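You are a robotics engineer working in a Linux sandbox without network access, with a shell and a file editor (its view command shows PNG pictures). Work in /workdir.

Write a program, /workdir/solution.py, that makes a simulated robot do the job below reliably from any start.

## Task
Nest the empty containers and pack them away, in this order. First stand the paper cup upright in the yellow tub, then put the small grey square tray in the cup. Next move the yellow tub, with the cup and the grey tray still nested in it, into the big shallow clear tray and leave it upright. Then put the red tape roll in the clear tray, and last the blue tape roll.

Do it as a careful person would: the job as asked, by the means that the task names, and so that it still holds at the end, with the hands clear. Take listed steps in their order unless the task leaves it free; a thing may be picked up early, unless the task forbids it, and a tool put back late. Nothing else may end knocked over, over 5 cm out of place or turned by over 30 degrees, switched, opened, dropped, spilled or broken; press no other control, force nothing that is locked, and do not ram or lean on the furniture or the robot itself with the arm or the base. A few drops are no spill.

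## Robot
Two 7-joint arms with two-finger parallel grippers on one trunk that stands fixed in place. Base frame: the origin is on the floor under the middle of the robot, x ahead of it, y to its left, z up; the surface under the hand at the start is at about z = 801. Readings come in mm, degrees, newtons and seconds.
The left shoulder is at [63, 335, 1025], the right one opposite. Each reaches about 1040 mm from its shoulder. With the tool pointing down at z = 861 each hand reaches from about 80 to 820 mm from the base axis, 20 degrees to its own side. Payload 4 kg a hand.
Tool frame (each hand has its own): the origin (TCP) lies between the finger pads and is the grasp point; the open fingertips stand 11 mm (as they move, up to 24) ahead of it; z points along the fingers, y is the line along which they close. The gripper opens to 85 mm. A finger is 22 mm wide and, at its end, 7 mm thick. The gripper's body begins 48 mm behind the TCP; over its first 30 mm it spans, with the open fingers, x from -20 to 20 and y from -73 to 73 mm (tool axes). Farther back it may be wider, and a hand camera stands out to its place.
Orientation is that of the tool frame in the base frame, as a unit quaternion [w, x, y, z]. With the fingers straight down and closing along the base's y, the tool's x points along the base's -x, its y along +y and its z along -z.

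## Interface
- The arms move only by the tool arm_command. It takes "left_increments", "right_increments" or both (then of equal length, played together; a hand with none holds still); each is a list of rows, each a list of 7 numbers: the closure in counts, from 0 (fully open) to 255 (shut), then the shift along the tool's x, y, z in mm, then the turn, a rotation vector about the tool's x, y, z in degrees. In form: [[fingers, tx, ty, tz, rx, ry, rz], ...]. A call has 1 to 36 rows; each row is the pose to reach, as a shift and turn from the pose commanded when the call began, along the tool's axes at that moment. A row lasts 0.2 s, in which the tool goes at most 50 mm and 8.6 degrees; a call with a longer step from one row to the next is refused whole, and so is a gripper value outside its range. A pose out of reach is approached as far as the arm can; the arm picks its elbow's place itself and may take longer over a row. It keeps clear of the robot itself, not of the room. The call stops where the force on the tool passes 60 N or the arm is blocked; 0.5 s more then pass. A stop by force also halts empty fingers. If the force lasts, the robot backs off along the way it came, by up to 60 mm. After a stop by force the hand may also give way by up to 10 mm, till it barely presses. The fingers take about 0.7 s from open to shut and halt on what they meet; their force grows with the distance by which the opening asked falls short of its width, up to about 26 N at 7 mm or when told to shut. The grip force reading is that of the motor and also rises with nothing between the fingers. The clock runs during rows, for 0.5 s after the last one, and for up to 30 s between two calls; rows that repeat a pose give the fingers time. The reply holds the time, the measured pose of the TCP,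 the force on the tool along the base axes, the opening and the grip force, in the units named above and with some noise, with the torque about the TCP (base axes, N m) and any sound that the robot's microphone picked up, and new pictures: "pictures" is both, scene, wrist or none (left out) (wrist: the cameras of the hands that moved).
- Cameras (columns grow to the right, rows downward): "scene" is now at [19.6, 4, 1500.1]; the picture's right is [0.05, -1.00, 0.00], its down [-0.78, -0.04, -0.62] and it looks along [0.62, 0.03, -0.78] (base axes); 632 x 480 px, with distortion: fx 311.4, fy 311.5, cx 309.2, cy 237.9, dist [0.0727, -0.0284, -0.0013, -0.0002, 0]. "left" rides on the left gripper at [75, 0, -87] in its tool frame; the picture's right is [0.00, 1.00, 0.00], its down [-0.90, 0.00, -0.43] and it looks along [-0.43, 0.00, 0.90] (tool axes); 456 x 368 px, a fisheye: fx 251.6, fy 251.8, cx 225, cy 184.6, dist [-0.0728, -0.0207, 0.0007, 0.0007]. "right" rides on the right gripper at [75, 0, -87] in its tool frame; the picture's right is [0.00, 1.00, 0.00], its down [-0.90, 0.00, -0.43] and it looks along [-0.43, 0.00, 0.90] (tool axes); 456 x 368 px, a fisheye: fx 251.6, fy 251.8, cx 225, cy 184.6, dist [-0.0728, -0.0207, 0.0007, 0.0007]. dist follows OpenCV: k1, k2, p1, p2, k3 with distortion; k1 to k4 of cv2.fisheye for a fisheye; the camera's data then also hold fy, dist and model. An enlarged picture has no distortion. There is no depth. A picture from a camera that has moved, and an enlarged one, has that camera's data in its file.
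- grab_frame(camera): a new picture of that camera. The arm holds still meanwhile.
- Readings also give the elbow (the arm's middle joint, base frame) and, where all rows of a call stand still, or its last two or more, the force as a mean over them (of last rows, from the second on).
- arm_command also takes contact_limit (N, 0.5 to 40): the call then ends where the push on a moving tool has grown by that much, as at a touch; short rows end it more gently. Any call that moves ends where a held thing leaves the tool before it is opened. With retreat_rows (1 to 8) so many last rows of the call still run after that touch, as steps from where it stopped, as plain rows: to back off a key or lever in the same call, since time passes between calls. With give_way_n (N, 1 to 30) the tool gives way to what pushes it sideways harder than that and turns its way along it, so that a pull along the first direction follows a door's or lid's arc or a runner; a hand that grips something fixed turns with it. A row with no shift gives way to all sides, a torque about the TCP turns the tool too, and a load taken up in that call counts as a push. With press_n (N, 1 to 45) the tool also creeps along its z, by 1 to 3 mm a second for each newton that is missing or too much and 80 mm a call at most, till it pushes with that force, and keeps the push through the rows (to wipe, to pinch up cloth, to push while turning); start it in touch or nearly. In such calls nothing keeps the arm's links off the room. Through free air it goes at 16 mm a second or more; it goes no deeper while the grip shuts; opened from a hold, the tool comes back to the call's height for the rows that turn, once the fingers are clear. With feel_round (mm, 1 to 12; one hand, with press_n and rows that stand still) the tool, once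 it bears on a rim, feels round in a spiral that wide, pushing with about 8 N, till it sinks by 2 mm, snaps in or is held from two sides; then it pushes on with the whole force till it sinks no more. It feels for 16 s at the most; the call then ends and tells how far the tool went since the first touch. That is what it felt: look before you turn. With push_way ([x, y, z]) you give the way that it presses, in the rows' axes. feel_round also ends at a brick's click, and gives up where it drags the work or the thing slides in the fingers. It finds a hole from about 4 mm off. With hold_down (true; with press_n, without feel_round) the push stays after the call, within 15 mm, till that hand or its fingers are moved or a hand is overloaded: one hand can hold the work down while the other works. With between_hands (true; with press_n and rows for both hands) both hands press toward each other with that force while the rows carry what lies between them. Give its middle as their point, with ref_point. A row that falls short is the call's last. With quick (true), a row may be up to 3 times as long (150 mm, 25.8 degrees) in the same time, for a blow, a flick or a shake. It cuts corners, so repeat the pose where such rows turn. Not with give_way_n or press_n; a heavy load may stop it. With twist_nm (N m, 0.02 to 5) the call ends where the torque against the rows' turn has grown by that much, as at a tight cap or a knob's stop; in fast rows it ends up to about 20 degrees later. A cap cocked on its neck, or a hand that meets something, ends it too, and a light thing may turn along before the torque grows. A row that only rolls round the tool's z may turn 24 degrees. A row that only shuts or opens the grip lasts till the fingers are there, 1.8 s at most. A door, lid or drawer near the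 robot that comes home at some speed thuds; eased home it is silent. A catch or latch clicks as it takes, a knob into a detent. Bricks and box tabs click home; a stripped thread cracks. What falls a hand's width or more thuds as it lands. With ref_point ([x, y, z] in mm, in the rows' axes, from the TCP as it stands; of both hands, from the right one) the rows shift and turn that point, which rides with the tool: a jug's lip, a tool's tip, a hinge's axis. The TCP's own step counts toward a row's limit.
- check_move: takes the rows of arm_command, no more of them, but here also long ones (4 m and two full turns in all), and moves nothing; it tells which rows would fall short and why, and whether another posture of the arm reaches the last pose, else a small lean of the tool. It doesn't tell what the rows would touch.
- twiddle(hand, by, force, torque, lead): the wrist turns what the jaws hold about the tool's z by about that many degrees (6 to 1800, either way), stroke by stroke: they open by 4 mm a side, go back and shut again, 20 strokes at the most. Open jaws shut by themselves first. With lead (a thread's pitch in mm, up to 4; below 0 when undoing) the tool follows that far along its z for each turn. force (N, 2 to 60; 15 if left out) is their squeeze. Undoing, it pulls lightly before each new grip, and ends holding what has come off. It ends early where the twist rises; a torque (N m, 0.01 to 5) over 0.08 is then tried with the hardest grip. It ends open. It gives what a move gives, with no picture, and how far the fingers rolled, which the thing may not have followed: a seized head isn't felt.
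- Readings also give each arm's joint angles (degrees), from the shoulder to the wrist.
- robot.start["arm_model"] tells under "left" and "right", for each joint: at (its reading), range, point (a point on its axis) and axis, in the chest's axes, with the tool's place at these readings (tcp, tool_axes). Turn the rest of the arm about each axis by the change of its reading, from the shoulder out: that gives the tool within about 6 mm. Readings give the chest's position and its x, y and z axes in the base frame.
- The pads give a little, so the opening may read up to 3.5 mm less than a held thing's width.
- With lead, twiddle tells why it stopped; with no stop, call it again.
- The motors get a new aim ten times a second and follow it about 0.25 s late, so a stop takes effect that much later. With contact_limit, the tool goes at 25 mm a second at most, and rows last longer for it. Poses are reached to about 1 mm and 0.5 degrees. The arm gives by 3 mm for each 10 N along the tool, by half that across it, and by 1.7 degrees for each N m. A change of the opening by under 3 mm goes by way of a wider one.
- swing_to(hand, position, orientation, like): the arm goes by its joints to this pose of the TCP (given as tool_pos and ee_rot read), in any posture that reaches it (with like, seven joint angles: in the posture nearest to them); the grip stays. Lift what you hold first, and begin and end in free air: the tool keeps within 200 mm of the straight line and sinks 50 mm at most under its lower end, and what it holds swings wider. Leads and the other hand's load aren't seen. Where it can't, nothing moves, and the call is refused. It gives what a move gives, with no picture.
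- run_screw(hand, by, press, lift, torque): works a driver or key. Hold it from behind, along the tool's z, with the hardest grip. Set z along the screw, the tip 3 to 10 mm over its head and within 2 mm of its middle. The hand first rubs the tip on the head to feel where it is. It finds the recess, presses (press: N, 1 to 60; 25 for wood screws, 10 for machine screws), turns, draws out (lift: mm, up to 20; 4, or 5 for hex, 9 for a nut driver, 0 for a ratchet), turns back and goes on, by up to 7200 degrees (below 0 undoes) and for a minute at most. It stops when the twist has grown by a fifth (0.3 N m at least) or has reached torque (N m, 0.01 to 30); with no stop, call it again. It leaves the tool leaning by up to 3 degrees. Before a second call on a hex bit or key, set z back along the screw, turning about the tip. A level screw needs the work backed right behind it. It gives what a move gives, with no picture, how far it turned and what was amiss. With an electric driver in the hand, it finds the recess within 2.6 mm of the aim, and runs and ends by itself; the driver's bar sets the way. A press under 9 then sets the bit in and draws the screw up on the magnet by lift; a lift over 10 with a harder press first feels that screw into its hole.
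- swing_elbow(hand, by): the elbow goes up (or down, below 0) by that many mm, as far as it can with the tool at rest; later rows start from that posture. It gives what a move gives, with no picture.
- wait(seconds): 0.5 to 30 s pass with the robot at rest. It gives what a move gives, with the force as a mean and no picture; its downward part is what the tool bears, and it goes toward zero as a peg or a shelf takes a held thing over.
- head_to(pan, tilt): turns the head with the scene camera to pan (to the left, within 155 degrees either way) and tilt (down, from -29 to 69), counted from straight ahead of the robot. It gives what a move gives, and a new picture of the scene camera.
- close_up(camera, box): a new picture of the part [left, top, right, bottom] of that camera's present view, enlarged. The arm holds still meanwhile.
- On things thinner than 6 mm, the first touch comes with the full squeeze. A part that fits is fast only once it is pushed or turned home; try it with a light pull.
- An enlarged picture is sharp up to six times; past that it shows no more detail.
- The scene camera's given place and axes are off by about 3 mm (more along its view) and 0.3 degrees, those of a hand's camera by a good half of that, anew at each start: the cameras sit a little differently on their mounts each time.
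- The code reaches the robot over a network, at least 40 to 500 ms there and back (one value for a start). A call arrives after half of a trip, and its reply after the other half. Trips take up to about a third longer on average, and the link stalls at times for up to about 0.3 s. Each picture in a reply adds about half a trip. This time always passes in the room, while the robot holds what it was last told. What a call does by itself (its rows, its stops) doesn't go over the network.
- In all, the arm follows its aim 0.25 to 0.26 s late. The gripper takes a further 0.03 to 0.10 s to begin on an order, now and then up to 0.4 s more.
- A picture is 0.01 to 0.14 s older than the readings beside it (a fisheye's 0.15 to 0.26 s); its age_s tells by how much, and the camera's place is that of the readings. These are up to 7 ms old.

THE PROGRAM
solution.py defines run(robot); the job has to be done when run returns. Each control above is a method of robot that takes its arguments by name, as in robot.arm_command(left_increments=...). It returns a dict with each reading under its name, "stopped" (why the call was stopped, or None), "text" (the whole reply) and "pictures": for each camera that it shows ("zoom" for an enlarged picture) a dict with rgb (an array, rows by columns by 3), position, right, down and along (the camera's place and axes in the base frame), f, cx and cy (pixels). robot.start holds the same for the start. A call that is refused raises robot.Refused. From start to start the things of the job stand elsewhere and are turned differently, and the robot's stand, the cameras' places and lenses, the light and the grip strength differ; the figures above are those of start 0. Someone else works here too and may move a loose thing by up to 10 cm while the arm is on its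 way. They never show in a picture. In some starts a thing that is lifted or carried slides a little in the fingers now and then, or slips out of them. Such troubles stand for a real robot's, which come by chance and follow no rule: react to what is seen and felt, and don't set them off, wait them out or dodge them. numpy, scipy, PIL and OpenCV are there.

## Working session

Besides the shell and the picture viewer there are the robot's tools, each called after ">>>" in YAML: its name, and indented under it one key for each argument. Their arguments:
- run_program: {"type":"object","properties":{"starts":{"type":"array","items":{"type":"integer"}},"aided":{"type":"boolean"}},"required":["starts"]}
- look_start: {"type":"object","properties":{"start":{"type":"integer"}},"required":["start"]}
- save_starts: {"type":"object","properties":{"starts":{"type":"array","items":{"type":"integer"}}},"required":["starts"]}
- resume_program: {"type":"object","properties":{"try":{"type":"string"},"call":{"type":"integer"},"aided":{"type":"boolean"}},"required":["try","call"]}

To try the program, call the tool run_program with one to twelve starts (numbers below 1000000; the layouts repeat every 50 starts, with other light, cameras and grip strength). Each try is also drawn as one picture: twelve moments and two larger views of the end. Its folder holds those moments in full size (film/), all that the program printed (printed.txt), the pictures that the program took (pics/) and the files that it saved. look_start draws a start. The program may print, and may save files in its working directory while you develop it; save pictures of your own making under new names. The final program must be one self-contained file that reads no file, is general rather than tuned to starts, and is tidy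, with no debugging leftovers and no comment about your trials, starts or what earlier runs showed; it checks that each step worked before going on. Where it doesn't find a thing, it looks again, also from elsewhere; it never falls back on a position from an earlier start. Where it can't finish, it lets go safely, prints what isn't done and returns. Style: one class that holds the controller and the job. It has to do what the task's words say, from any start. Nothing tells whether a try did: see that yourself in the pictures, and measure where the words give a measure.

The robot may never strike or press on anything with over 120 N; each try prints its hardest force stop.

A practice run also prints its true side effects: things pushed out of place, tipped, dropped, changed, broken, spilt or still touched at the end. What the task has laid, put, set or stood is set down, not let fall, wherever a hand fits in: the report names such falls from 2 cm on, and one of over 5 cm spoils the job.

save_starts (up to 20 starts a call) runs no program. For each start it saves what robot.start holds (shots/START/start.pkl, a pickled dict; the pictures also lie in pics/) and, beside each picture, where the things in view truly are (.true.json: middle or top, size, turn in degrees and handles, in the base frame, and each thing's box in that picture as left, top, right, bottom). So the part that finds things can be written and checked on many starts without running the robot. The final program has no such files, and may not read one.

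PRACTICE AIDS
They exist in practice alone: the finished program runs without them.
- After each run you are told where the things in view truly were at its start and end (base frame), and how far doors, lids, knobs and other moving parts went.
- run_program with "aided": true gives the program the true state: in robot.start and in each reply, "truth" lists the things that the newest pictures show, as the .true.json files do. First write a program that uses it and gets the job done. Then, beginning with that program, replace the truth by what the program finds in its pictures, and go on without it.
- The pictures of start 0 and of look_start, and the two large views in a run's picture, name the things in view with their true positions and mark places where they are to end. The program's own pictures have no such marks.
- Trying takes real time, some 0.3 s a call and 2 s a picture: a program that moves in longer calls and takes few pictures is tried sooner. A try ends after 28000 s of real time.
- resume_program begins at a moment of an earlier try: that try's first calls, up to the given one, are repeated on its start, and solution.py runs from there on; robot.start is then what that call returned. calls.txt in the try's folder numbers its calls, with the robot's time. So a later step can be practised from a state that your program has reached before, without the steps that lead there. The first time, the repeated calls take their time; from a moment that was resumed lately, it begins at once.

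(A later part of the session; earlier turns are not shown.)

View /workdir/tmp/last.png

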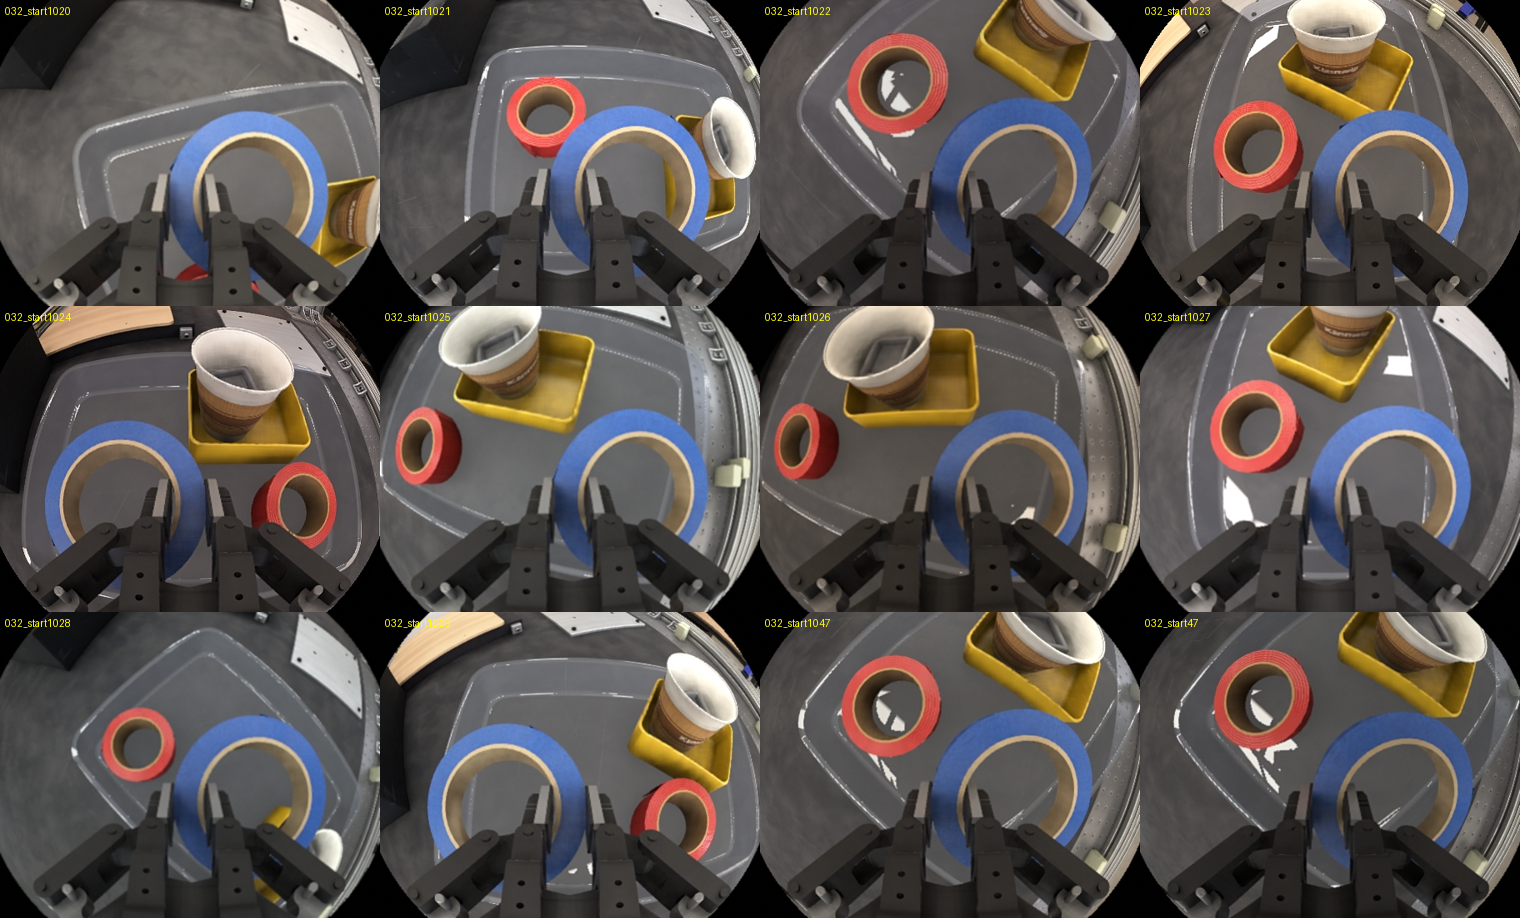

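>>> run_program:
  starts: [1030,1031,1032,1033,1034,1035,1036,1037,1038,1039,1040,1041]

```text
start 1030: the program ran to its end; ended at 368 s after 175 calls; force stops 0; side effects: none; picture: runs/033_start1030/film.png
truly, at the start (base frame, mm): paper cup middle [605.0, -224.0, 858.0], turned 86.0 degrees; count tub top [490.0, 82.0, 805.0], turned 83.0 degrees; bracket tray middle [451.0, 273.0, 809.0], turned 39.0 degrees; yellow parts tub middle [490.0, 82.0, 829.0], turned 83.0 degrees; tub tray top [841.0, -18.0, 805.0], turned -175.0 degrees; tape roll middle [764.0, 215.0, 825.0], turned 122.0 degrees; clear top tray middle [841.0, -18.0, 832.0], turned -175.0 degrees; masking tape middle [404.0, -261.0, 814.0], turned -86.0 degrees
truly, at the end (base frame, mm): paper cup middle [918.0, -55.0, 866.0], turned 61.0 degrees; count tub top [894.0, -54.0, 809.0], turned 19.0 degrees; bracket tray middle [918.0, -55.0, 872.0], turned 36.0 degrees; yellow parts tub middle [894.0, -54.0, 833.0], turned 19.0 degrees; tub tray top [841.0, -18.0, 805.0], turned -175.0 degrees; tape roll middle [799.0, 30.0, 829.0], turned 110.0 degrees; clear top tray middle [841.0, -18.0, 832.0], turned -175.0 degrees; masking tape middle [740.0, -80.0, 818.0], turned -42.0 degrees

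start 1031: the program ran to its end; ended at 383 s after 215 calls; force stops 0; side effects: none; picture: runs/033_start1031/film.png
truly, at the start (base frame, mm): paper cup middle [423.0, -52.0, 858.0], turned -55.0 degrees; count tub top [589.0, -19.0, 805.0], turned -32.0 degrees; bracket tray middle [543.0, 269.0, 809.0], turned -108.0 degrees; yellow parts tub middle [589.0, -19.0, 829.0], turned -32.0 degrees; tub tray top [945.0, -143.0, 805.0], turned 38.0 degrees; tape roll middle [761.0, 392.0, 825.0], turned -85.0 degrees; clear top tray middle [945.0, -143.0, 832.0], turned 38.0 degrees; masking tape middle [452.0, -226.0, 814.0], turned 79.0 degrees
truly, at the end (base frame, mm): paper cup middle [1009.0, -95.0, 866.0], turned -12.0 degrees; count tub top [989.0, -100.0, 809.0], turned 22.0 degrees; bracket tray middle [1009.0, -95.0, 873.0], turned -25.0 degrees; yellow parts tub middle [989.0, -100.0, 833.0], turned 22.0 degrees; tub tray top [945.0, -143.0, 805.0], turned 38.0 degrees; tape roll middle [812.0, -167.0, 829.0], turned -132.0 degrees; clear top tray middle [945.0, -143.0, 832.0], turned 38.0 degrees; masking tape middle [891.0, -250.0, 818.0], turned 99.0 degrees

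start 1032: the program ran to its end; ended at 394 s after 243 calls; force stops 0; side effects: none; picture: runs/033_start1032/film.png
truly, at the start (base frame, mm): paper cup middle [454.0, -235.0, 858.0], turned -71.0 degrees; count tub top [552.0, 103.0, 805.0], turned -168.0 degrees; bracket tray middle [593.0, 277.0, 809.0], turned -15.0 degrees; yellow parts tub middle [552.0, 103.0, 829.0], turned -168.0 degrees; tub tray top [997.0, -59.0, 805.0], turned 86.0 degrees; tape roll middle [846.0, 275.0, 825.0], turned 30.0 degrees; clear top tray middle [997.0, -59.0, 832.0], turned 86.0 degrees; masking tape middle [438.0, -74.0, 814.0], turned 9.0 degrees
truly, at the end (base frame, mm): paper cup middle [1040.0, -54.0, 866.0], turned 52.0 degrees; yellow parts tub middle [1039.0, -73.0, 833.0], turned -79.0 degrees; tub tray top [997.0, -59.0, 805.0], turned 86.0 degrees; tape roll middle [952.0, 51.0, 829.0], turned 16.0 degrees; clear top tray middle [997.0, -59.0, 832.0], turned 86.0 degrees; masking tape middle [936.0, -161.0, 818.0], turned 13.0 degrees

start 1033: the program ran to its end; ended at 332 s after 179 calls; force stops 0; side effects: none; picture: runs/033_start1033/film.png
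truly, at the start (base frame, mm): paper cup middle [387.0, -219.0, 858.0], turned -127.0 degrees; count tub top [399.0, -12.0, 805.0], turned -59.0 degrees; bracket tray middle [550.0, 112.0, 809.0], turned -139.0 degrees; yellow parts tub middle [399.0, -12.0, 829.0], turned -59.0 degrees; tub tray top [853.0, -72.0, 805.0], turned 20.0 degrees; tape roll middle [852.0, 349.0, 825.0], turned -76.0 degrees; clear top tray middle [853.0, -72.0, 832.0], turned 20.0 degrees; masking tape middle [547.0, -334.0, 814.0], turned -84.0 degrees
truly, at the end (base frame, mm): paper cup middle [905.0, -53.0, 866.0], turned -117.0 degrees; bracket tray middle [905.0, -53.0, 871.0], turned -117.0 degrees; yellow parts tub middle [904.0, -73.0, 833.0], turned -85.0 degrees; tub tray top [853.0, -72.0, 805.0], turned 20.0 degrees; tape roll middle [790.0, -37.0, 829.0], turned -84.0 degrees; clear top tray middle [853.0, -72.0, 832.0], turned 20.0 degrees; masking tape middle [773.0, -157.0, 818.0], turned -53.0 degrees; short stop block middle [635.0, 688.0, 980.0], turned -110.0 degrees

start 1034: the program ran to its end; ended at 333 s after 185 calls; force stops 0; side effects: none; picture: runs/033_start1034/film.png
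truly, at the start (base frame, mm): paper cup middle [378.0, -169.0, 858.0], turned 52.0 degrees; count tub top [353.0, 53.0, 805.0], turned -110.0 degrees; bracket tray middle [537.0, -9.0, 809.0], turned 120.0 degrees; yellow parts tub middle [353.0, 53.0, 829.0], turned -110.0 degrees; tub tray top [879.0, 56.0, 805.0], turned -179.0 degrees; tape roll middle [852.0, 370.0, 825.0], turned -121.0 degrees; clear top tray middle [879.0, 56.0, 832.0], turned -179.0 degrees; masking tape middle [557.0, -281.0, 814.0], turned 160.0 degrees
truly, at the end (base frame, mm): paper cup middle [817.0, -14.0, 866.0], turned 23.0 degrees; count tub top [799.0, -10.0, 809.0], turned -178.0 degrees; bracket tray middle [818.0, -14.0, 871.0], turned 101.0 degrees; yellow parts tub middle [799.0, -10.0, 833.0], turned -178.0 degrees; tub tray top [879.0, 56.0, 805.0], turned -179.0 degrees; tape roll middle [769.0, 117.0, 829.0], turned -119.0 degrees; clear top tray middle [879.0, 56.0, 832.0], turned -179.0 degrees; masking tape middle [953.0, 52.0, 818.0], turned -162.0 degrees

start 1035: the program ran to its end; ended at 345 s after 207 calls; force stops 0; side effects: none; picture: runs/033_start1035/film.png
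truly, at the start (base frame, mm): paper cup middle [530.0, -39.0, 858.0], turned -84.0 degrees; count tub top [402.0, -51.0, 805.0], turned -3.0 degrees; bracket tray middle [447.0, 309.0, 809.0], turned 157.0 degrees; yellow parts tub middle [402.0, -51.0, 829.0], turned -3.0 degrees; tub tray top [875.0, -128.0, 805.0], turned 20.0 degrees; tape roll middle [598.0, 254.0, 825.0], turned -51.0 degrees; clear top tray middle [875.0, -128.0, 832.0], turned 20.0 degrees; masking tape middle [528.0, -348.0, 814.0], turned 85.0 degrees
truly, at the end (base frame, mm): paper cup middle [949.0, -164.0, 866.0], turned -62.0 degrees; count tub top [929.0, -165.0, 809.0], turned 20.0 degrees; bracket tray middle [949.0, -164.0, 870.0], turned 170.0 degrees; yellow parts tub middle [929.0, -165.0, 833.0], turned 20.0 degrees; tape roll middle [813.0, -93.0, 829.0], turned -95.0 degrees; clear top tray middle [875.0, -128.0, 832.0], turned 20.0 degrees; masking tape middle [793.0, -213.0, 818.0], turned 121.0 degrees; short stop block middle [635.0, 688.0, 980.0], turned -110.0 degrees
Looking again: the red tape roll slipped out of the fingers.

start 1036: the program ran to its end; ended at 391 s after 180 calls; force stops 0; side effects: none; picture: runs/033_start1036/film.png
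truly, at the start (base frame, mm): paper cup middle [526.0, -122.0, 858.0], turned -56.0 degrees; count tub top [531.0, 85.0, 805.0], turned -169.0 degrees; bracket tray middle [658.0, -35.0, 809.0], turned 78.0 degrees; yellow parts tub middle [531.0, 85.0, 829.0], turned -169.0 degrees; tub tray top [869.0, -160.0, 805.0], turned -100.0 degrees; tape roll middle [770.0, 231.0, 825.0], turned -88.0 degrees; clear top tray middle [869.0, -160.0, 832.0], turned -100.0 degrees; masking tape middle [473.0, -308.0, 814.0], turned -158.0 degrees; long spacer block middle [613.0, -436.0, 825.0], turned -90.0 degrees
truly, at the end (base frame, mm): paper cup middle [894.0, -60.0, 866.0], turned -50.0 degrees; count tub top [869.0, -62.0, 809.0], turned -175.0 degrees; bracket tray middle [893.0, -60.0, 873.0], turned 162.0 degrees; yellow parts tub middle [869.0, -62.0, 833.0], turned -175.0 degrees; tub tray top [869.0, -160.0, 805.0], turned -100.0 degrees; tape roll middle [918.0, -192.0, 829.0], turned -116.0 degrees; clear top tray middle [869.0, -160.0, 832.0], turned -100.0 degrees; masking tape middle [812.0, -247.0, 818.0], turned -145.0 degrees

start 1037: the program ran to its end; ended at 454 s after 281 calls; force stops 0; side effects: none; picture: runs/033_start1037/film.png
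truly, at the start (base frame, mm): paper cup middle [410.0, -198.0, 858.0], turned 74.0 degrees; count tub top [433.0, 7.0, 805.0], turned 164.0 degrees; bracket tray middle [436.0, 196.0, 809.0], turned -36.0 degrees; yellow parts tub middle [433.0, 7.0, 829.0], turned 164.0 degrees; tub tray top [987.0, -75.0, 805.0], turned -106.0 degrees; tape roll middle [895.0, 478.0, 825.0], turned -96.0 degrees; clear top tray middle [987.0, -75.0, 832.0], turned -106.0 degrees; masking tape middle [606.0, -305.0, 814.0], turned 19.0 degrees
truly, at the end (base frame, mm): paper cup middle [1036.0, -73.0, 866.0], turned 4.0 degrees; bracket tray middle [1036.0, -73.0, 871.0], turned -74.0 degrees; yellow parts tub middle [1031.0, -75.0, 833.0], turned 89.0 degrees; tub tray top [987.0, -75.0, 805.0], turned -106.0 degrees; tape roll middle [959.0, 58.0, 829.0], turned -120.0 degrees; clear top tray middle [987.0, -75.0, 832.0], turned -106.0 degrees; masking tape middle [920.0, -167.0, 818.0], turned 13.0 degrees
Looking again: no clear way into the clear tray.

start 1038: the program ran to its end; ended at 464 s after 263 calls; force stops 0; side effects: none; picture: runs/033_start1038/film.png
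truly, at the start (base frame, mm): paper cup middle [395.0, -130.0, 858.0], turned -62.0 degrees; count tub top [482.0, 72.0, 805.0], turned -61.0 degrees; bracket tray middle [343.0, 136.0, 809.0], turned -83.0 degrees; yellow parts tub middle [482.0, 72.0, 829.0], turned -61.0 degrees; tub tray top [938.0, 30.0, 805.0], turned 178.0 degrees; tape roll middle [668.0, 493.0, 825.0], turned 170.0 degrees; clear top tray middle [938.0, 30.0, 832.0], turned 178.0 degrees; masking tape middle [428.0, -288.0, 814.0], turned -140.0 degrees
truly, at the end (base frame, mm): paper cup middle [1019.0, 29.0, 866.0], turned -117.0 degrees; count tub top [1009.0, 21.0, 809.0], turned -122.0 degrees; bracket tray middle [1020.0, 30.0, 871.0], turned -142.0 degrees; yellow parts tub middle [1009.0, 21.0, 833.0], turned -122.0 degrees; tub tray top [938.0, 30.0, 805.0], turned 178.0 degrees; tape roll middle [903.0, 83.0, 829.0], turned 137.0 degrees; clear top tray middle [938.0, 30.0, 832.0], turned 178.0 degrees; masking tape middle [828.0, -20.0, 818.0], turned -83.0 degrees
Looking again: the paper cup slipped out of the fingers.
Looking again: the blue tape roll slipped out of the fingers.

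start 1039: the program ran to its end; ended at 326 s after 196 calls; force stops 0; side effects: none; picture: runs/033_start1039/film.png
truly, at the start (base frame, mm): paper cup middle [372.0, -135.0, 858.0], turned 17.0 degrees; count tub top [490.0, 83.0, 805.0], turned 177.0 degrees; bracket tray middle [353.0, 253.0, 809.0], turned -162.0 degrees; yellow parts tub middle [490.0, 83.0, 829.0], turned 177.0 degrees; tub tray top [915.0, -89.0, 805.0], turned -44.0 degrees; tape roll middle [586.0, 380.0, 825.0], turned 36.0 degrees; clear top tray middle [915.0, -89.0, 832.0], turned -44.0 degrees; masking tape middle [378.0, -273.0, 814.0], turned -172.0 degrees
truly, at the end (base frame, mm): paper cup middle [933.0, -166.0, 866.0], turned -16.0 degrees; count tub top [922.0, -152.0, 809.0], turned 121.0 degrees; bracket tray middle [932.0, -165.0, 873.0], turned 117.0 degrees; yellow parts tub middle [922.0, -152.0, 833.0], turned 121.0 degrees; tub tray top [915.0, -89.0, 805.0], turned -44.0 degrees; tape roll middle [907.0, -9.0, 829.0], turned 11.0 degrees; clear top tray middle [915.0, -89.0, 832.0], turned -44.0 degrees; masking tape middle [801.0, -53.0, 818.0], turned -136.0 degrees
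Looking again: the paper cup is not where it was.

start 1040: the program ran to its end; ended at 279 s after 176 calls; force stops 0; side effects: none; picture: runs/033_start1040/film.png
truly, at the start (base frame, mm): paper cup middle [428.0, -163.0, 858.0], turned 58.0 degrees; count tub top [452.0, -7.0, 805.0], turned -174.0 degrees; bracket tray middle [545.0, 339.0, 809.0], turned -3.0 degrees; yellow parts tub middle [452.0, -7.0, 829.0], turned -174.0 degrees; tub tray top [846.0, -186.0, 805.0], turned -155.0 degrees; tape roll middle [617.0, 175.0, 825.0], turned -75.0 degrees; clear top tray middle [846.0, -186.0, 832.0], turned -155.0 degrees; masking tape middle [379.0, -325.0, 814.0], turned -133.0 degrees
truly, at the end (base frame, mm): paper cup middle [911.0, -173.0, 866.0], turned 59.0 degrees; bracket tray middle [911.0, -172.0, 870.0], turned -18.0 degrees; yellow parts tub middle [890.0, -173.0, 833.0], turned 174.0 degrees; tub tray top [846.0, -186.0, 805.0], turned -155.0 degrees; tape roll middle [767.0, -295.0, 829.0], turned -110.0 degrees; clear top tray middle [846.0, -186.0, 832.0], turned -155.0 degrees; masking tape middle [740.0, -188.0, 818.0], turned -64.0 degrees; short stop block middle [635.0, 688.0, 980.0], turned -110.0 degrees

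start 1041: the program ran to its end; ended at 282 s after 176 calls; force stops 0; side effects: none; picture: runs/033_start1041/film.png
truly, at the start (base frame, mm): paper cup middle [654.0, 0.0, 858.0], turned 17.0 degrees; count tub top [485.0, -28.0, 805.0], turned 45.0 degrees; bracket tray middle [425.0, 283.0, 809.0], turned 134.0 degrees; yellow parts tub middle [485.0, -28.0, 829.0], turned 45.0 degrees; tub tray top [980.0, -114.0, 805.0], turned -63.0 degrees; tape roll middle [677.0, 336.0, 825.0], turned -89.0 degrees; clear top tray middle [980.0, -114.0, 832.0], turned -63.0 degrees; masking tape middle [583.0, -321.0, 814.0], turned 19.0 degrees
truly, at the end (base frame, mm): paper cup middle [1007.0, -190.0, 866.0], turned 2.0 degrees; count tub top [990.0, -201.0, 809.0], turned 26.0 degrees; bracket tray middle [1006.0, -190.0, 870.0], turned 79.0 degrees; yellow parts tub middle [990.0, -201.0, 833.0], turned 26.0 degrees; tub tray top [980.0, -114.0, 805.0], turned -63.0 degrees; tape roll middle [970.0, -1.0, 829.0], turned -128.0 degrees; clear top tray middle [980.0, -114.0, 832.0], turned -63.0 degrees; masking tape middle [917.0, -103.0, 818.0], turned 41.0 degrees
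```

>>> run_program:
  starts: [1042,1043,1044,1045,1046,1048,1049,1000,1001,1002,1003,1004]

```text
start 1042: the program ran to its end; ended at 347 s after 196 calls; force stops 0; side effects: none; picture: runs/034_start1042/film.png
truly, at the start (base frame, mm): paper cup middle [466.0, -91.0, 858.0], turned -131.0 degrees; count tub top [496.0, 85.0, 805.0], turned 12.0 degrees; bracket tray middle [488.0, 415.0, 809.0], turned 139.0 degrees; yellow parts tub middle [496.0, 85.0, 829.0], turned 12.0 degrees; tub tray top [802.0, -170.0, 805.0], turned 90.0 degrees; tape roll middle [681.0, 388.0, 825.0], turned -116.0 degrees; clear top tray middle [802.0, -170.0, 832.0], turned 90.0 degrees; masking tape middle [455.0, -266.0, 814.0], turned 78.0 degrees
truly, at the end (base frame, mm): paper cup middle [816.0, -283.0, 866.0], turned -148.0 degrees; count tub top [797.0, -278.0, 809.0], turned -1.0 degrees; bracket tray middle [815.0, -283.0, 871.0], turned 7.0 degrees; yellow parts tub middle [797.0, -278.0, 833.0], turned -1.0 degrees; tub tray top [802.0, -170.0, 805.0], turned 90.0 degrees; tape roll middle [856.0, -63.0, 829.0], turned -151.0 degrees; clear top tray middle [802.0, -170.0, 832.0], turned 90.0 degrees; masking tape middle [761.0, -146.0, 818.0], turned 86.0 degrees
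Looking again: the paper cup is not where it was.

start 1043: the program ran to its end; ended at 411 s after 218 calls; force stops 0; side effects: none; picture: runs/034_start1043/film.png
truly, at the start (base frame, mm): paper cup middle [604.0, -96.0, 858.0], turned -17.0 degrees; count tub top [415.0, -23.0, 805.0], turned 89.0 degrees; bracket tray middle [601.0, 203.0, 809.0], turned 24.0 degrees; yellow parts tub middle [415.0, -23.0, 829.0], turned 89.0 degrees; tub tray top [949.0, -135.0, 805.0], turned 142.0 degrees; tape roll middle [891.0, 279.0, 825.0], turned -155.0 degrees; clear top tray middle [949.0, -135.0, 832.0], turned 142.0 degrees; masking tape middle [411.0, -272.0, 814.0], turned 5.0 degrees
truly, at the end (base frame, mm): paper cup middle [992.0, -179.0, 866.0], turned 83.0 degrees; count tub top [972.0, -186.0, 809.0], turned -157.0 degrees; bracket tray middle [992.0, -180.0, 872.0], turned 28.0 degrees; yellow parts tub middle [972.0, -186.0, 833.0], turned -157.0 degrees; tub tray top [949.0, -135.0, 805.0], turned 142.0 degrees; tape roll middle [942.0, -64.0, 829.0], turned -167.0 degrees; clear top tray middle [949.0, -135.0, 832.0], turned 142.0 degrees; masking tape middle [829.0, -107.0, 818.0], turned 26.0 degrees

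start 1044: the program ran to its end; ended at 316 s after 181 calls; force stops 0; side effects: none; picture: runs/034_start1044/film.png
truly, at the start (base frame, mm): paper cup middle [535.0, -219.0, 858.0], turned 29.0 degrees; count tub top [595.0, 128.0, 805.0], turned 100.0 degrees; bracket tray middle [481.0, 235.0, 809.0], turned 105.0 degrees; yellow parts tub middle [595.0, 128.0, 829.0], turned 100.0 degrees; tub tray top [895.0, -282.0, 805.0], turned -137.0 degrees; tape roll middle [841.0, 348.0, 825.0], turned -155.0 degrees; clear top tray middle [895.0, -282.0, 832.0], turned -137.0 degrees; masking tape middle [460.0, -391.0, 814.0], turned 8.0 degrees
truly, at the end (base frame, mm): paper cup middle [978.0, -234.0, 866.0], turned 36.0 degrees; bracket tray middle [978.0, -234.0, 873.0], turned 3.0 degrees; yellow parts tub middle [970.0, -254.0, 833.0], turned 73.0 degrees; tape roll middle [852.0, -235.0, 829.0], turned 161.0 degrees; clear top tray middle [895.0, -282.0, 832.0], turned -137.0 degrees; masking tape middle [812.0, -352.0, 818.0], turned 45.0 degrees

start 1045: the program ran to its end; ended at 348 s after 198 calls; force stops 0; side effects: none; picture: runs/034_start1045/film.png
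truly, at the start (base frame, mm): paper cup middle [452.0, -54.0, 858.0], turned 107.0 degrees; count tub top [371.0, 99.0, 805.0], turned 98.0 degrees; bracket tray middle [501.0, 360.0, 809.0], turned 5.0 degrees; yellow parts tub middle [371.0, 99.0, 829.0], turned 98.0 degrees; tub tray top [872.0, -75.0, 805.0], turned -149.0 degrees; tape roll middle [610.0, 445.0, 825.0], turned 1.0 degrees; clear top tray middle [872.0, -75.0, 832.0], turned -149.0 degrees; masking tape middle [494.0, -251.0, 814.0], turned -156.0 degrees
truly, at the end (base frame, mm): paper cup middle [834.0, -161.0, 866.0], turned 56.0 degrees; count tub top [817.0, -170.0, 809.0], turned 31.0 degrees; bracket tray middle [834.0, -161.0, 873.0], turned -57.0 degrees; yellow parts tub middle [817.0, -170.0, 833.0], turned 31.0 degrees; tub tray top [872.0, -75.0, 805.0], turned -149.0 degrees; tape roll middle [766.0, -62.0, 829.0], turned -33.0 degrees; clear top tray middle [872.0, -75.0, 832.0], turned -149.0 degrees; masking tape middle [922.0, -65.0, 818.0], turned -122.0 degrees
Looking again: the red tape roll is not where it was.

start 1046: the program ran to its end; ended at 333 s after 184 calls; force stops 0; side effects: none; picture: runs/034_start1046/film.png
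truly, at the start (base frame, mm): paper cup middle [571.0, -406.0, 858.0], turned 136.0 degrees; count tub top [404.0, -108.0, 805.0], turned -117.0 degrees; bracket tray middle [531.0, -55.0, 809.0], turned -64.0 degrees; yellow parts tub middle [404.0, -108.0, 829.0], turned -117.0 degrees; tub tray top [911.0, -139.0, 805.0], turned 61.0 degrees; tape roll middle [710.0, 309.0, 825.0], turned 105.0 degrees; clear top tray middle [911.0, -139.0, 832.0], turned 61.0 degrees; masking tape middle [410.0, -303.0, 814.0], turned -3.0 degrees
truly, at the end (base frame, mm): paper cup middle [861.0, -222.0, 866.0], turned 94.0 degrees; count tub top [846.0, -214.0, 809.0], turned 151.0 degrees; bracket tray middle [861.0, -222.0, 870.0], turned 171.0 degrees; yellow parts tub middle [846.0, -214.0, 833.0], turned 151.0 degrees; tub tray top [911.0, -139.0, 805.0], turned 61.0 degrees; tape roll middle [965.0, -127.0, 829.0], turned 74.0 degrees; clear top tray middle [911.0, -139.0, 832.0], turned 61.0 degrees; masking tape middle [917.0, -21.0, 818.0], turned 40.0 degrees

start 1048: the program ran to its end; ended at 364 s after 178 calls; force stops 0; side effects: none; picture: runs/034_start1048/film.png
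truly, at the start (base frame, mm): paper cup middle [400.0, -120.0, 858.0], turned -90.0 degrees; count tub top [347.0, 19.0, 805.0], turned 119.0 degrees; bracket tray middle [412.0, 247.0, 809.0], turned -7.0 degrees; yellow parts tub middle [347.0, 19.0, 829.0], turned 119.0 degrees; tub tray top [863.0, 19.0, 805.0], turned -14.0 degrees; tape roll middle [667.0, 326.0, 825.0], turned -134.0 degrees; clear top tray middle [863.0, 19.0, 832.0], turned -14.0 degrees; masking tape middle [411.0, -265.0, 814.0], turned -68.0 degrees
truly, at the end (base frame, mm): paper cup middle [806.0, -32.0, 866.0], turned -28.0 degrees; count tub top [788.0, -30.0, 809.0], turned 166.0 degrees; bracket tray middle [805.0, -32.0, 871.0], turned 24.0 degrees; yellow parts tub middle [788.0, -30.0, 833.0], turned 166.0 degrees; tape roll middle [764.0, 111.0, 829.0], turned -154.0 degrees; clear top tray middle [863.0, 19.0, 832.0], turned -14.0 degrees; masking tape middle [947.0, 5.0, 818.0], turned -25.0 degrees; taped riser block middle [552.0, 662.0, 881.0], turned -90.0 degrees

start 1049: the program ran to its end; ended at 298 s after 185 calls; force stops 0; side effects: none; picture: runs/034_start1049/film.png
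truly, at the start (base frame, mm): paper cup middle [604.0, -158.0, 858.0], turned 79.0 degrees; count tub top [577.0, 3.0, 805.0], turned -115.0 degrees; bracket tray middle [600.0, 128.0, 809.0], turned 176.0 degrees; yellow parts tub middle [577.0, 3.0, 829.0], turned -115.0 degrees; tub tray top [931.0, -159.0, 805.0], turned 172.0 degrees; tape roll middle [854.0, 341.0, 825.0], turned 140.0 degrees; clear top tray middle [931.0, -159.0, 832.0], turned 172.0 degrees; masking tape middle [485.0, -305.0, 814.0], turned 53.0 degrees
truly, at the end (base frame, mm): paper cup middle [979.0, -197.0, 866.0], turned 27.0 degrees; count tub top [962.0, -195.0, 809.0], turned -173.0 degrees; bracket tray middle [979.0, -197.0, 870.0], turned 53.0 degrees; yellow parts tub middle [962.0, -195.0, 833.0], turned -173.0 degrees; tub tray top [931.0, -159.0, 805.0], turned 172.0 degrees; tape roll middle [856.0, -84.0, 829.0], turned 102.0 degrees; clear top tray middle [931.0, -159.0, 832.0], turned 172.0 degrees; masking tape middle [819.0, -195.0, 818.0], turned 70.0 degrees

start 1000: the program ran to its end; ended at 326 s after 184 calls; force stops 0; side effects: none; picture: runs/034_start1000/film.png
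truly, at the start (base frame, mm): paper cup middle [391.0, -54.0, 858.0], turned 94.0 degrees; count tub top [460.0, 106.0, 805.0], turned -61.0 degrees; bracket tray middle [532.0, 377.0, 809.0], turned 44.0 degrees; yellow parts tub middle [460.0, 106.0, 829.0], turned -61.0 degrees; tub tray top [946.0, -34.0, 805.0], turned 113.0 degrees; tape roll middle [820.0, 390.0, 825.0], turned 71.0 degrees; clear top tray middle [946.0, -34.0, 832.0], turned 113.0 degrees; masking tape middle [472.0, -302.0, 814.0], turned 129.0 degrees
truly, at the end (base frame, mm): paper cup middle [942.0, -114.0, 866.0], turned 93.0 degrees; bracket tray middle [941.0, -114.0, 870.0], turned -87.0 degrees; yellow parts tub middle [942.0, -129.0, 833.0], turned -82.0 degrees; tub tray top [946.0, -34.0, 805.0], turned 113.0 degrees; tape roll middle [966.0, 91.0, 829.0], turned 50.0 degrees; clear top tray middle [946.0, -34.0, 832.0], turned 113.0 degrees; masking tape middle [887.0, 6.0, 818.0], turned -179.0 degrees

start 1001: the program ran to its end; ended at 307 s after 193 calls; force stops 0; side effects: none; picture: runs/034_start1001/film.png
truly, at the start (base frame, mm): paper cup middle [538.0, -162.0, 858.0], turned 27.0 degrees; count tub top [588.0, 69.0, 805.0], turned 14.0 degrees; bracket tray middle [462.0, 63.0, 809.0], turned -41.0 degrees; yellow parts tub middle [588.0, 69.0, 829.0], turned 14.0 degrees; tub tray top [986.0, -238.0, 805.0], turned 108.0 degrees; tape roll middle [684.0, 381.0, 825.0], turned -18.0 degrees; clear top tray middle [986.0, -238.0, 832.0], turned 108.0 degrees; masking tape middle [550.0, -355.0, 814.0], turned -22.0 degrees
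truly, at the end (base frame, mm): paper cup middle [1005.0, -322.0, 866.0], turned 27.0 degrees; count tub top [984.0, -325.0, 809.0], turned 2.0 degrees; bracket tray middle [1005.0, -322.0, 870.0], turned 1.0 degrees; yellow parts tub middle [984.0, -325.0, 833.0], turned 2.0 degrees; tub tray top [986.0, -238.0, 805.0], turned 108.0 degrees; tape roll middle [1006.0, -118.0, 829.0], turned -61.0 degrees; clear top tray middle [986.0, -238.0, 832.0], turned 108.0 degrees; masking tape middle [918.0, -194.0, 818.0], turned -4.0 degrees

start 1002: the program ran to its end; ended at 365 s after 221 calls; force stops 0; side effects: none; picture: runs/034_start1002/film.png
truly, at the start (base frame, mm): paper cup middle [454.0, -79.0, 858.0], turned 180.0 degrees; count tub top [380.0, 69.0, 805.0], turned 157.0 degrees; bracket tray middle [292.0, 227.0, 809.0], turned 98.0 degrees; yellow parts tub middle [380.0, 69.0, 829.0], turned 157.0 degrees; tub tray top [804.0, -113.0, 805.0], turned 160.0 degrees; tape roll middle [484.0, 379.0, 825.0], turned -123.0 degrees; clear top tray middle [804.0, -113.0, 832.0], turned 160.0 degrees; masking tape middle [301.0, -281.0, 814.0], turned -104.0 degrees
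truly, at the end (base frame, mm): paper cup middle [885.0, -139.0, 866.0], turned 147.0 degrees; count tub top [877.0, -122.0, 809.0], turned 115.0 degrees; bracket tray middle [884.0, -138.0, 870.0], turned 45.0 degrees; yellow parts tub middle [877.0, -122.0, 833.0], turned 115.0 degrees; tub tray top [804.0, -113.0, 805.0], turned 160.0 degrees; tape roll middle [753.0, -151.0, 829.0], turned 178.0 degrees; clear top tray middle [804.0, -113.0, 832.0], turned 160.0 degrees; masking tape middle [723.0, -25.0, 818.0], turned -46.0 degrees; taped riser block middle [552.0, 662.0, 881.0], turned -90.0 degrees; long spacer block middle [442.0, -436.0, 825.0], turned -90.0 degrees
Looking again: the blue tape roll slipped out of the fingers.

start 1003: the program ran to its end; ended at 345 s after 222 calls; force stops 0; side effects: none; picture: runs/034_start1003/film.png
truly, at the start (base frame, mm): paper cup middle [495.0, -100.0, 858.0], turned 162.0 degrees; count tub top [425.0, 168.0, 805.0], turned -124.0 degrees; bracket tray middle [516.0, 347.0, 809.0], turned 7.0 degrees; yellow parts tub middle [425.0, 168.0, 829.0], turned -124.0 degrees; tub tray top [1002.0, -35.0, 805.0], turned -17.0 degrees; tape roll middle [623.0, 325.0, 825.0], turned -6.0 degrees; clear top tray middle [1002.0, -35.0, 832.0], turned -17.0 degrees; masking tape middle [580.0, -283.0, 814.0], turned -49.0 degrees
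truly, at the end (base frame, mm): paper cup middle [1044.0, -68.0, 866.0], turned -107.0 degrees; count tub top [1035.0, -53.0, 809.0], turned -62.0 degrees; bracket tray middle [1044.0, -69.0, 870.0], turned -4.0 degrees; yellow parts tub middle [1035.0, -53.0, 833.0], turned -62.0 degrees; tub tray top [1002.0, -35.0, 805.0], turned -17.0 degrees; tape roll middle [925.0, -80.0, 829.0], turned -36.0 degrees; clear top tray middle [1002.0, -35.0, 832.0], turned -17.0 degrees; masking tape middle [916.0, 47.0, 818.0], turned -19.0 degrees

start 1004: the program ran to its end; ended at 362 s after 198 calls; force stops 0; side effects: none; picture: runs/034_start1004/film.png
truly, at the start (base frame, mm): paper cup middle [481.0, -162.0, 858.0], turned 22.0 degrees; count tub top [507.0, -27.0, 805.0], turned -2.0 degrees; bracket tray middle [593.0, 172.0, 809.0], turned 43.0 degrees; yellow parts tub middle [507.0, -27.0, 829.0], turned -2.0 degrees; tub tray top [860.0, -158.0, 805.0], turned -114.0 degrees; tape roll middle [711.0, 301.0, 825.0], turned -82.0 degrees; clear top tray middle [860.0, -158.0, 832.0], turned -114.0 degrees; masking tape middle [425.0, -307.0, 814.0], turned 77.0 degrees
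truly, at the end (base frame, mm): paper cup middle [896.0, -75.0, 866.0], turned 56.0 degrees; count tub top [878.0, -75.0, 809.0], turned 6.0 degrees; bracket tray middle [896.0, -75.0, 873.0], turned 98.0 degrees; yellow parts tub middle [878.0, -75.0, 833.0], turned 6.0 degrees; tub tray top [860.0, -158.0, 805.0], turned -114.0 degrees; tape roll middle [899.0, -201.0, 829.0], turned -117.0 degrees; clear top tray middle [860.0, -158.0, 832.0], turned -114.0 degrees; masking tape middle [784.0, -229.0, 818.0], turned 106.0 degrees
Looking again: the paper cup is not where it was.
```

>>> run_program:
  starts: [1005,1006,1007,1008,1009,1010,1011,1012,1013,1014,1015,1016]

```text
start 1005: the program ran to its end; ended at 362 s after 211 calls; force stops 0; side effects: none; picture: runs/035_start1005/film.png
truly, at the start (base frame, mm): paper cup middle [450.0, -201.0, 858.0], turned -36.0 degrees; count tub top [555.0, -34.0, 805.0], turned -95.0 degrees; bracket tray middle [569.0, 185.0, 809.0], turned 36.0 degrees; yellow parts tub middle [555.0, -34.0, 829.0], turned -95.0 degrees; tub tray top [960.0, -35.0, 805.0], turned -177.0 degrees; tape roll middle [710.0, 437.0, 825.0], turned 83.0 degrees; clear top tray middle [960.0, -35.0, 832.0], turned -177.0 degrees; masking tape middle [406.0, -345.0, 814.0], turned 164.0 degrees
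truly, at the end (base frame, mm): paper cup middle [1018.0, -76.0, 866.0], turned 2.0 degrees; count tub top [1010.0, -60.0, 809.0], turned -72.0 degrees; bracket tray middle [1017.0, -75.0, 873.0], turned 118.0 degrees; yellow parts tub middle [1010.0, -60.0, 833.0], turned -72.0 degrees; tub tray top [960.0, -35.0, 805.0], turned -177.0 degrees; tape roll middle [896.0, 25.0, 829.0], turned 47.0 degrees; clear top tray middle [960.0, -35.0, 832.0], turned -177.0 degrees; masking tape middle [849.0, -94.0, 818.0], turned -136.0 degrees

start 1006: the program ran to its end; ended at 353 s after 209 calls; force stops 0; side effects: none; picture: runs/035_start1006/film.png
truly, at the start (base frame, mm): paper cup middle [517.0, -145.0, 858.0], turned 68.0 degrees; count tub top [541.0, 7.0, 805.0], turned -117.0 degrees; bracket tray middle [509.0, 258.0, 809.0], turned -2.0 degrees; yellow parts tub middle [541.0, 7.0, 829.0], turned -117.0 degrees; tub tray top [978.0, -164.0, 805.0], turned 45.0 degrees; tape roll middle [741.0, 423.0, 825.0], turned 123.0 degrees; clear top tray middle [978.0, -164.0, 832.0], turned 45.0 degrees; masking tape middle [602.0, -336.0, 814.0], turned -146.0 degrees
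truly, at the end (base frame, mm): paper cup middle [1041.0, -110.0, 866.0], turned 105.0 degrees; bracket tray middle [1040.0, -110.0, 870.0], turned -49.0 degrees; yellow parts tub middle [1041.0, -128.0, 833.0], turned -91.0 degrees; tape roll middle [924.0, -128.0, 829.0], turned 88.0 degrees; clear top tray middle [978.0, -164.0, 832.0], turned 45.0 degrees; masking tape middle [913.0, -251.0, 818.0], turned -134.0 degrees

start 1007: the program ran to its end; ended at 327 s after 208 calls; force stops 0; side effects: none; picture: runs/035_start1007/film.png
truly, at the start (base frame, mm): paper cup middle [437.0, -351.0, 858.0], turned -124.0 degrees; count tub top [603.0, -122.0, 805.0], turned 89.0 degrees; bracket tray middle [584.0, 227.0, 809.0], turned 179.0 degrees; yellow parts tub middle [603.0, -122.0, 829.0], turned 89.0 degrees; tub tray top [918.0, -59.0, 805.0], turned -155.0 degrees; tape roll middle [736.0, 238.0, 825.0], turned 86.0 degrees; clear top tray middle [918.0, -59.0, 832.0], turned -155.0 degrees; masking tape middle [409.0, -165.0, 814.0], turned -44.0 degrees
truly, at the end (base frame, mm): paper cup middle [925.0, -19.0, 866.0], turned -75.0 degrees; count tub top [922.0, -37.0, 809.0], turned 100.0 degrees; bracket tray middle [925.0, -18.0, 874.0], turned -163.0 degrees; yellow parts tub middle [922.0, -37.0, 833.0], turned 100.0 degrees; tub tray top [918.0, -59.0, 805.0], turned -155.0 degrees; tape roll middle [859.0, -158.0, 829.0], turned 60.0 degrees; clear top tray middle [918.0, -59.0, 832.0], turned -155.0 degrees; masking tape middle [799.0, -58.0, 818.0], turned -81.0 degrees
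Looking again: the grey tray is not where it was.
Looking again: the grey tray is not where it was.

start 1008: the program ran to its end; ended at 290 s after 176 calls; force stops 0; side effects: none; picture: runs/035_start1008/film.png
truly, at the start (base frame, mm): paper cup middle [416.0, -127.0, 858.0], turned -104.0 degrees; count tub top [597.0, -45.0, 805.0], turned 168.0 degrees; bracket tray middle [383.0, 1.0, 809.0], turned -94.0 degrees; yellow parts tub middle [597.0, -45.0, 829.0], turned 168.0 degrees; tub tray top [915.0, -209.0, 805.0], turned -165.0 degrees; tape roll middle [767.0, 174.0, 825.0], turned 7.0 degrees; clear top tray middle [915.0, -209.0, 832.0], turned -165.0 degrees; masking tape middle [466.0, -417.0, 814.0], turned 9.0 degrees
truly, at the end (base frame, mm): paper cup middle [1001.0, -221.0, 866.0], turned -99.0 degrees; count tub top [979.0, -223.0, 809.0], turned 180.0 degrees; bracket tray middle [1001.0, -222.0, 872.0], turned -179.0 degrees; yellow parts tub middle [979.0, -223.0, 833.0], turned 180.0 degrees; tape roll middle [857.0, -169.0, 829.0], turned -5.0 degrees; clear top tray middle [915.0, -209.0, 832.0], turned -165.0 degrees; masking tape middle [826.0, -286.0, 818.0], turned 50.0 degrees

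start 1009: the program ran to its end; ended at 442 s after 223 calls; force stops 0; side effects: none; picture: runs/035_start1009/film.png
truly, at the start (base frame, mm): paper cup middle [566.0, -204.0, 858.0], turned -129.0 degrees; count tub top [484.0, 14.0, 805.0], turned -180.0 degrees; bracket tray middle [546.0, 157.0, 809.0], turned -150.0 degrees; yellow parts tub middle [484.0, 14.0, 829.0], turned -180.0 degrees; tub tray top [925.0, -246.0, 805.0], turned -92.0 degrees; tape roll middle [830.0, 135.0, 825.0], turned 54.0 degrees; clear top tray middle [925.0, -246.0, 832.0], turned -92.0 degrees; masking tape middle [476.0, -374.0, 814.0], turned -111.0 degrees
truly, at the end (base frame, mm): paper cup middle [906.0, -138.0, 866.0], turned -115.0 degrees; count tub top [882.0, -138.0, 809.0], turned 180.0 degrees; bracket tray middle [906.0, -138.0, 873.0], turned -79.0 degrees; yellow parts tub middle [882.0, -138.0, 833.0], turned 180.0 degrees; tub tray top [925.0, -246.0, 805.0], turned -92.0 degrees; tape roll middle [966.0, -272.0, 829.0], turned 23.0 degrees; clear top tray middle [925.0, -246.0, 832.0], turned -92.0 degrees; masking tape middle [871.0, -351.0, 818.0], turned -97.0 degrees
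Looking again: the blue tape roll slipped out of the fingers.
Looking again: the blue tape roll is not where it was.

start 1010: the program ran to its end; ended at 368 s after 210 calls; force stops 0; side effects: none; picture: runs/035_start1010/film.png
truly, at the start (base frame, mm): paper cup middle [402.0, -252.0, 858.0], turned 67.0 degrees; count tub top [414.0, -41.0, 805.0], turned 103.0 degrees; bracket tray middle [407.0, 137.0, 809.0], turned 9.0 degrees; yellow parts tub middle [414.0, -41.0, 829.0], turned 103.0 degrees; tub tray top [978.0, -143.0, 805.0], turned -125.0 degrees; tape roll middle [712.0, 179.0, 825.0], turned -11.0 degrees; clear top tray middle [978.0, -143.0, 832.0], turned -125.0 degrees; masking tape middle [542.0, -328.0, 814.0], turned 101.0 degrees
truly, at the end (base frame, mm): paper cup middle [996.0, -64.0, 866.0], turned 93.0 degrees; count tub top [1000.0, -83.0, 809.0], turned 100.0 degrees; bracket tray middle [996.0, -64.0, 870.0], turned -87.0 degrees; yellow parts tub middle [1000.0, -83.0, 833.0], turned 100.0 degrees; tub tray top [978.0, -143.0, 805.0], turned -125.0 degrees; tape roll middle [964.0, -277.0, 829.0], turned -40.0 degrees; clear top tray middle [978.0, -143.0, 832.0], turned -125.0 degrees; masking tape middle [893.0, -172.0, 818.0], turned 117.0 degrees

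start 1011: the program ran to its end; ended at 441 s after 248 calls; force stops 0; side effects: none; picture: runs/035_start1011/film.png
truly, at the start (base frame, mm): paper cup middle [548.0, -111.0, 858.0], turned 174.0 degrees; count tub top [404.0, -70.0, 805.0], turned 110.0 degrees; bracket tray middle [552.0, 46.0, 809.0], turned -12.0 degrees; yellow parts tub middle [404.0, -70.0, 829.0], turned 110.0 degrees; tub tray top [757.0, -132.0, 805.0], turned 93.0 degrees; tape roll middle [784.0, 248.0, 825.0], turned -89.0 degrees; clear top tray middle [757.0, -132.0, 832.0], turned 93.0 degrees; masking tape middle [455.0, -350.0, 814.0], turned -101.0 degrees
truly, at the end (base frame, mm): paper cup middle [798.0, -54.0, 866.0], turned -152.0 degrees; count tub top [784.0, -47.0, 809.0], turned 138.0 degrees; bracket tray middle [798.0, -55.0, 871.0], turned -74.0 degrees; yellow parts tub middle [784.0, -47.0, 833.0], turned 138.0 degrees; tub tray top [757.0, -132.0, 805.0], turned 93.0 degrees; tape roll middle [825.0, -248.0, 829.0], turned -129.0 degrees; clear top tray middle [757.0, -132.0, 832.0], turned 93.0 degrees; masking tape middle [719.0, -181.0, 818.0], turned -83.0 degrees
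Looking again: the red tape roll is not where it was.
Looking again: the red tape roll slipped out of the fingers.
Looking again: the blue tape roll slipped out of the fingers.

start 1012: the program ran to its end; ended at 290 s after 184 calls; force stops 0; side effects: none; picture: runs/035_start1012/film.png
truly, at the start (base frame, mm): paper cup middle [468.0, -373.0, 858.0], turned -10.0 degrees; count tub top [547.0, -144.0, 805.0], turned 116.0 degrees; bracket tray middle [473.0, 67.0, 809.0], turned -150.0 degrees; yellow parts tub middle [547.0, -144.0, 829.0], turned 116.0 degrees; tub tray top [934.0, -141.0, 805.0], turned 120.0 degrees; tape roll middle [704.0, 369.0, 825.0], turned 81.0 degrees; clear top tray middle [934.0, -141.0, 832.0], turned 120.0 degrees; masking tape middle [627.0, -349.0, 814.0], turned 144.0 degrees
truly, at the end (base frame, mm): paper cup middle [950.0, -253.0, 866.0], turned 6.0 degrees; bracket tray middle [950.0, -252.0, 873.0], turned -134.0 degrees; yellow parts tub middle [943.0, -236.0, 833.0], turned 106.0 degrees; tub tray top [934.0, -141.0, 805.0], turned 120.0 degrees; tape roll middle [930.0, -9.0, 829.0], turned 52.0 degrees; clear top tray middle [934.0, -141.0, 832.0], turned 120.0 degrees; masking tape middle [870.0, -110.0, 818.0], turned 171.0 degrees

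start 1013: the program ran to its end; ended at 410 s after 249 calls; force stops 0; side effects: none; picture: runs/035_start1013/film.png
truly, at the start (base frame, mm): paper cup middle [396.0, -263.0, 858.0], turned -38.0 degrees; count tub top [411.0, 32.0, 805.0], turned 179.0 degrees; bracket tray middle [566.0, 114.0, 809.0], turned 109.0 degrees; yellow parts tub middle [411.0, 32.0, 829.0], turned 179.0 degrees; tub tray top [973.0, -93.0, 805.0], turned 56.0 degrees; tape roll middle [707.0, 304.0, 825.0], turned 74.0 degrees; clear top tray middle [973.0, -93.0, 832.0], turned 56.0 degrees; masking tape middle [596.0, -306.0, 814.0], turned -89.0 degrees; long spacer block middle [622.0, -436.0, 825.0], turned -90.0 degrees
truly, at the end (base frame, mm): paper cup middle [996.0, 29.0, 866.0], turned 93.0 degrees; bracket tray middle [996.0, 29.0, 872.0], turned 65.0 degrees; yellow parts tub middle [981.0, 15.0, 833.0], turned -124.0 degrees; tub tray top [973.0, -93.0, 805.0], turned 56.0 degrees; tape roll middle [1000.0, -126.0, 829.0], turned 42.0 degrees; clear top tray middle [973.0, -93.0, 832.0], turned 56.0 degrees; masking tape middle [882.0, -177.0, 818.0], turned -78.0 degrees
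Looking again: the blue tape roll slipped out of the fingers.

start 1014: the program ran to its end; ended at 295 s after 188 calls; force stops 0; side effects: none; picture: runs/035_start1014/film.png
truly, at the start (base frame, mm): paper cup middle [402.0, -37.0, 858.0], turned -91.0 degrees; count tub top [415.0, 162.0, 805.0], turned -90.0 degrees; bracket tray middle [433.0, 354.0, 809.0], turned -29.0 degrees; yellow parts tub middle [415.0, 162.0, 829.0], turned -90.0 degrees; tub tray top [801.0, -193.0, 805.0], turned 8.0 degrees; tape roll middle [797.0, 276.0, 825.0], turned 49.0 degrees; clear top tray middle [801.0, -193.0, 832.0], turned 8.0 degrees; masking tape middle [483.0, -289.0, 814.0], turned -66.0 degrees
truly, at the end (base frame, mm): paper cup middle [886.0, -224.0, 866.0], turned -147.0 degrees; count tub top [868.0, -225.0, 809.0], turned -172.0 degrees; bracket tray middle [885.0, -224.0, 870.0], turned -148.0 degrees; yellow parts tub middle [868.0, -225.0, 833.0], turned -172.0 degrees; tub tray top [801.0, -193.0, 805.0], turned 8.0 degrees; tape roll middle [742.0, -136.0, 829.0], turned 17.0 degrees; clear top tray middle [801.0, -193.0, 832.0], turned 8.0 degrees; masking tape middle [703.0, -262.0, 818.0], turned -64.0 degrees

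start 1015: the program ran to its end; ended at 332 s after 194 calls; force stops 0; side effects: none; picture: runs/035_start1015/film.png
truly, at the start (base frame, mm): paper cup middle [407.0, -158.0, 858.0], turned -10.0 degrees; count tub top [392.0, 45.0, 805.0], turned 85.0 degrees; bracket tray middle [444.0, 338.0, 809.0], turned 79.0 degrees; yellow parts tub middle [392.0, 45.0, 829.0], turned 85.0 degrees; tub tray top [880.0, -134.0, 805.0], turned -156.0 degrees; tape roll middle [755.0, 301.0, 825.0], turned 5.0 degrees; clear top tray middle [880.0, -134.0, 832.0], turned -156.0 degrees; masking tape middle [401.0, -326.0, 814.0], turned -130.0 degrees
truly, at the end (base frame, mm): paper cup middle [949.0, -151.0, 866.0], turned -49.0 degrees; count tub top [930.0, -157.0, 809.0], turned 25.0 degrees; bracket tray middle [949.0, -151.0, 873.0], turned 34.0 degrees; yellow parts tub middle [930.0, -157.0, 833.0], turned 25.0 degrees; tape roll middle [820.0, -90.0, 829.0], turned -37.0 degrees; clear top tray middle [880.0, -134.0, 832.0], turned -156.0 degrees; masking tape middle [805.0, -228.0, 818.0], turned -72.0 degrees; short stop block middle [635.0, 688.0, 980.0], turned -110.0 degrees
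Looking again: the red tape roll is not where it was.

start 1016: the program ran to its end; ended at 310 s after 193 calls; force stops 0; side effects: none; picture: runs/035_start1016/film.png
truly, at the start (base frame, mm): paper cup middle [571.0, -169.0, 858.0], turned 19.0 degrees; count tub top [498.0, 36.0, 805.0], turned 71.0 degrees; bracket tray middle [464.0, 212.0, 809.0], turned 119.0 degrees; yellow parts tub middle [498.0, 36.0, 829.0], turned 71.0 degrees; tub tray top [811.0, -203.0, 805.0], turned -91.0 degrees; tape roll middle [636.0, 328.0, 825.0], turned -166.0 degrees; clear top tray middle [811.0, -203.0, 832.0], turned -91.0 degrees; masking tape middle [418.0, -193.0, 814.0], turned 70.0 degrees
truly, at the end (base frame, mm): paper cup middle [816.0, -315.0, 866.0], turned -39.0 degrees; count tub top [795.0, -312.0, 809.0], turned -1.0 degrees; bracket tray middle [816.0, -314.0, 870.0], turned 116.0 degrees; yellow parts tub middle [795.0, -312.0, 833.0], turned -1.0 degrees; tub tray top [811.0, -203.0, 805.0], turned -91.0 degrees; tape roll middle [866.0, -95.0, 829.0], turned 166.0 degrees; clear top tray middle [811.0, -203.0, 832.0], turned -91.0 degrees; masking tape middle [772.0, -180.0, 818.0], turned 100.0 degrees
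Looking again: the blue tape roll is not where it was.
```

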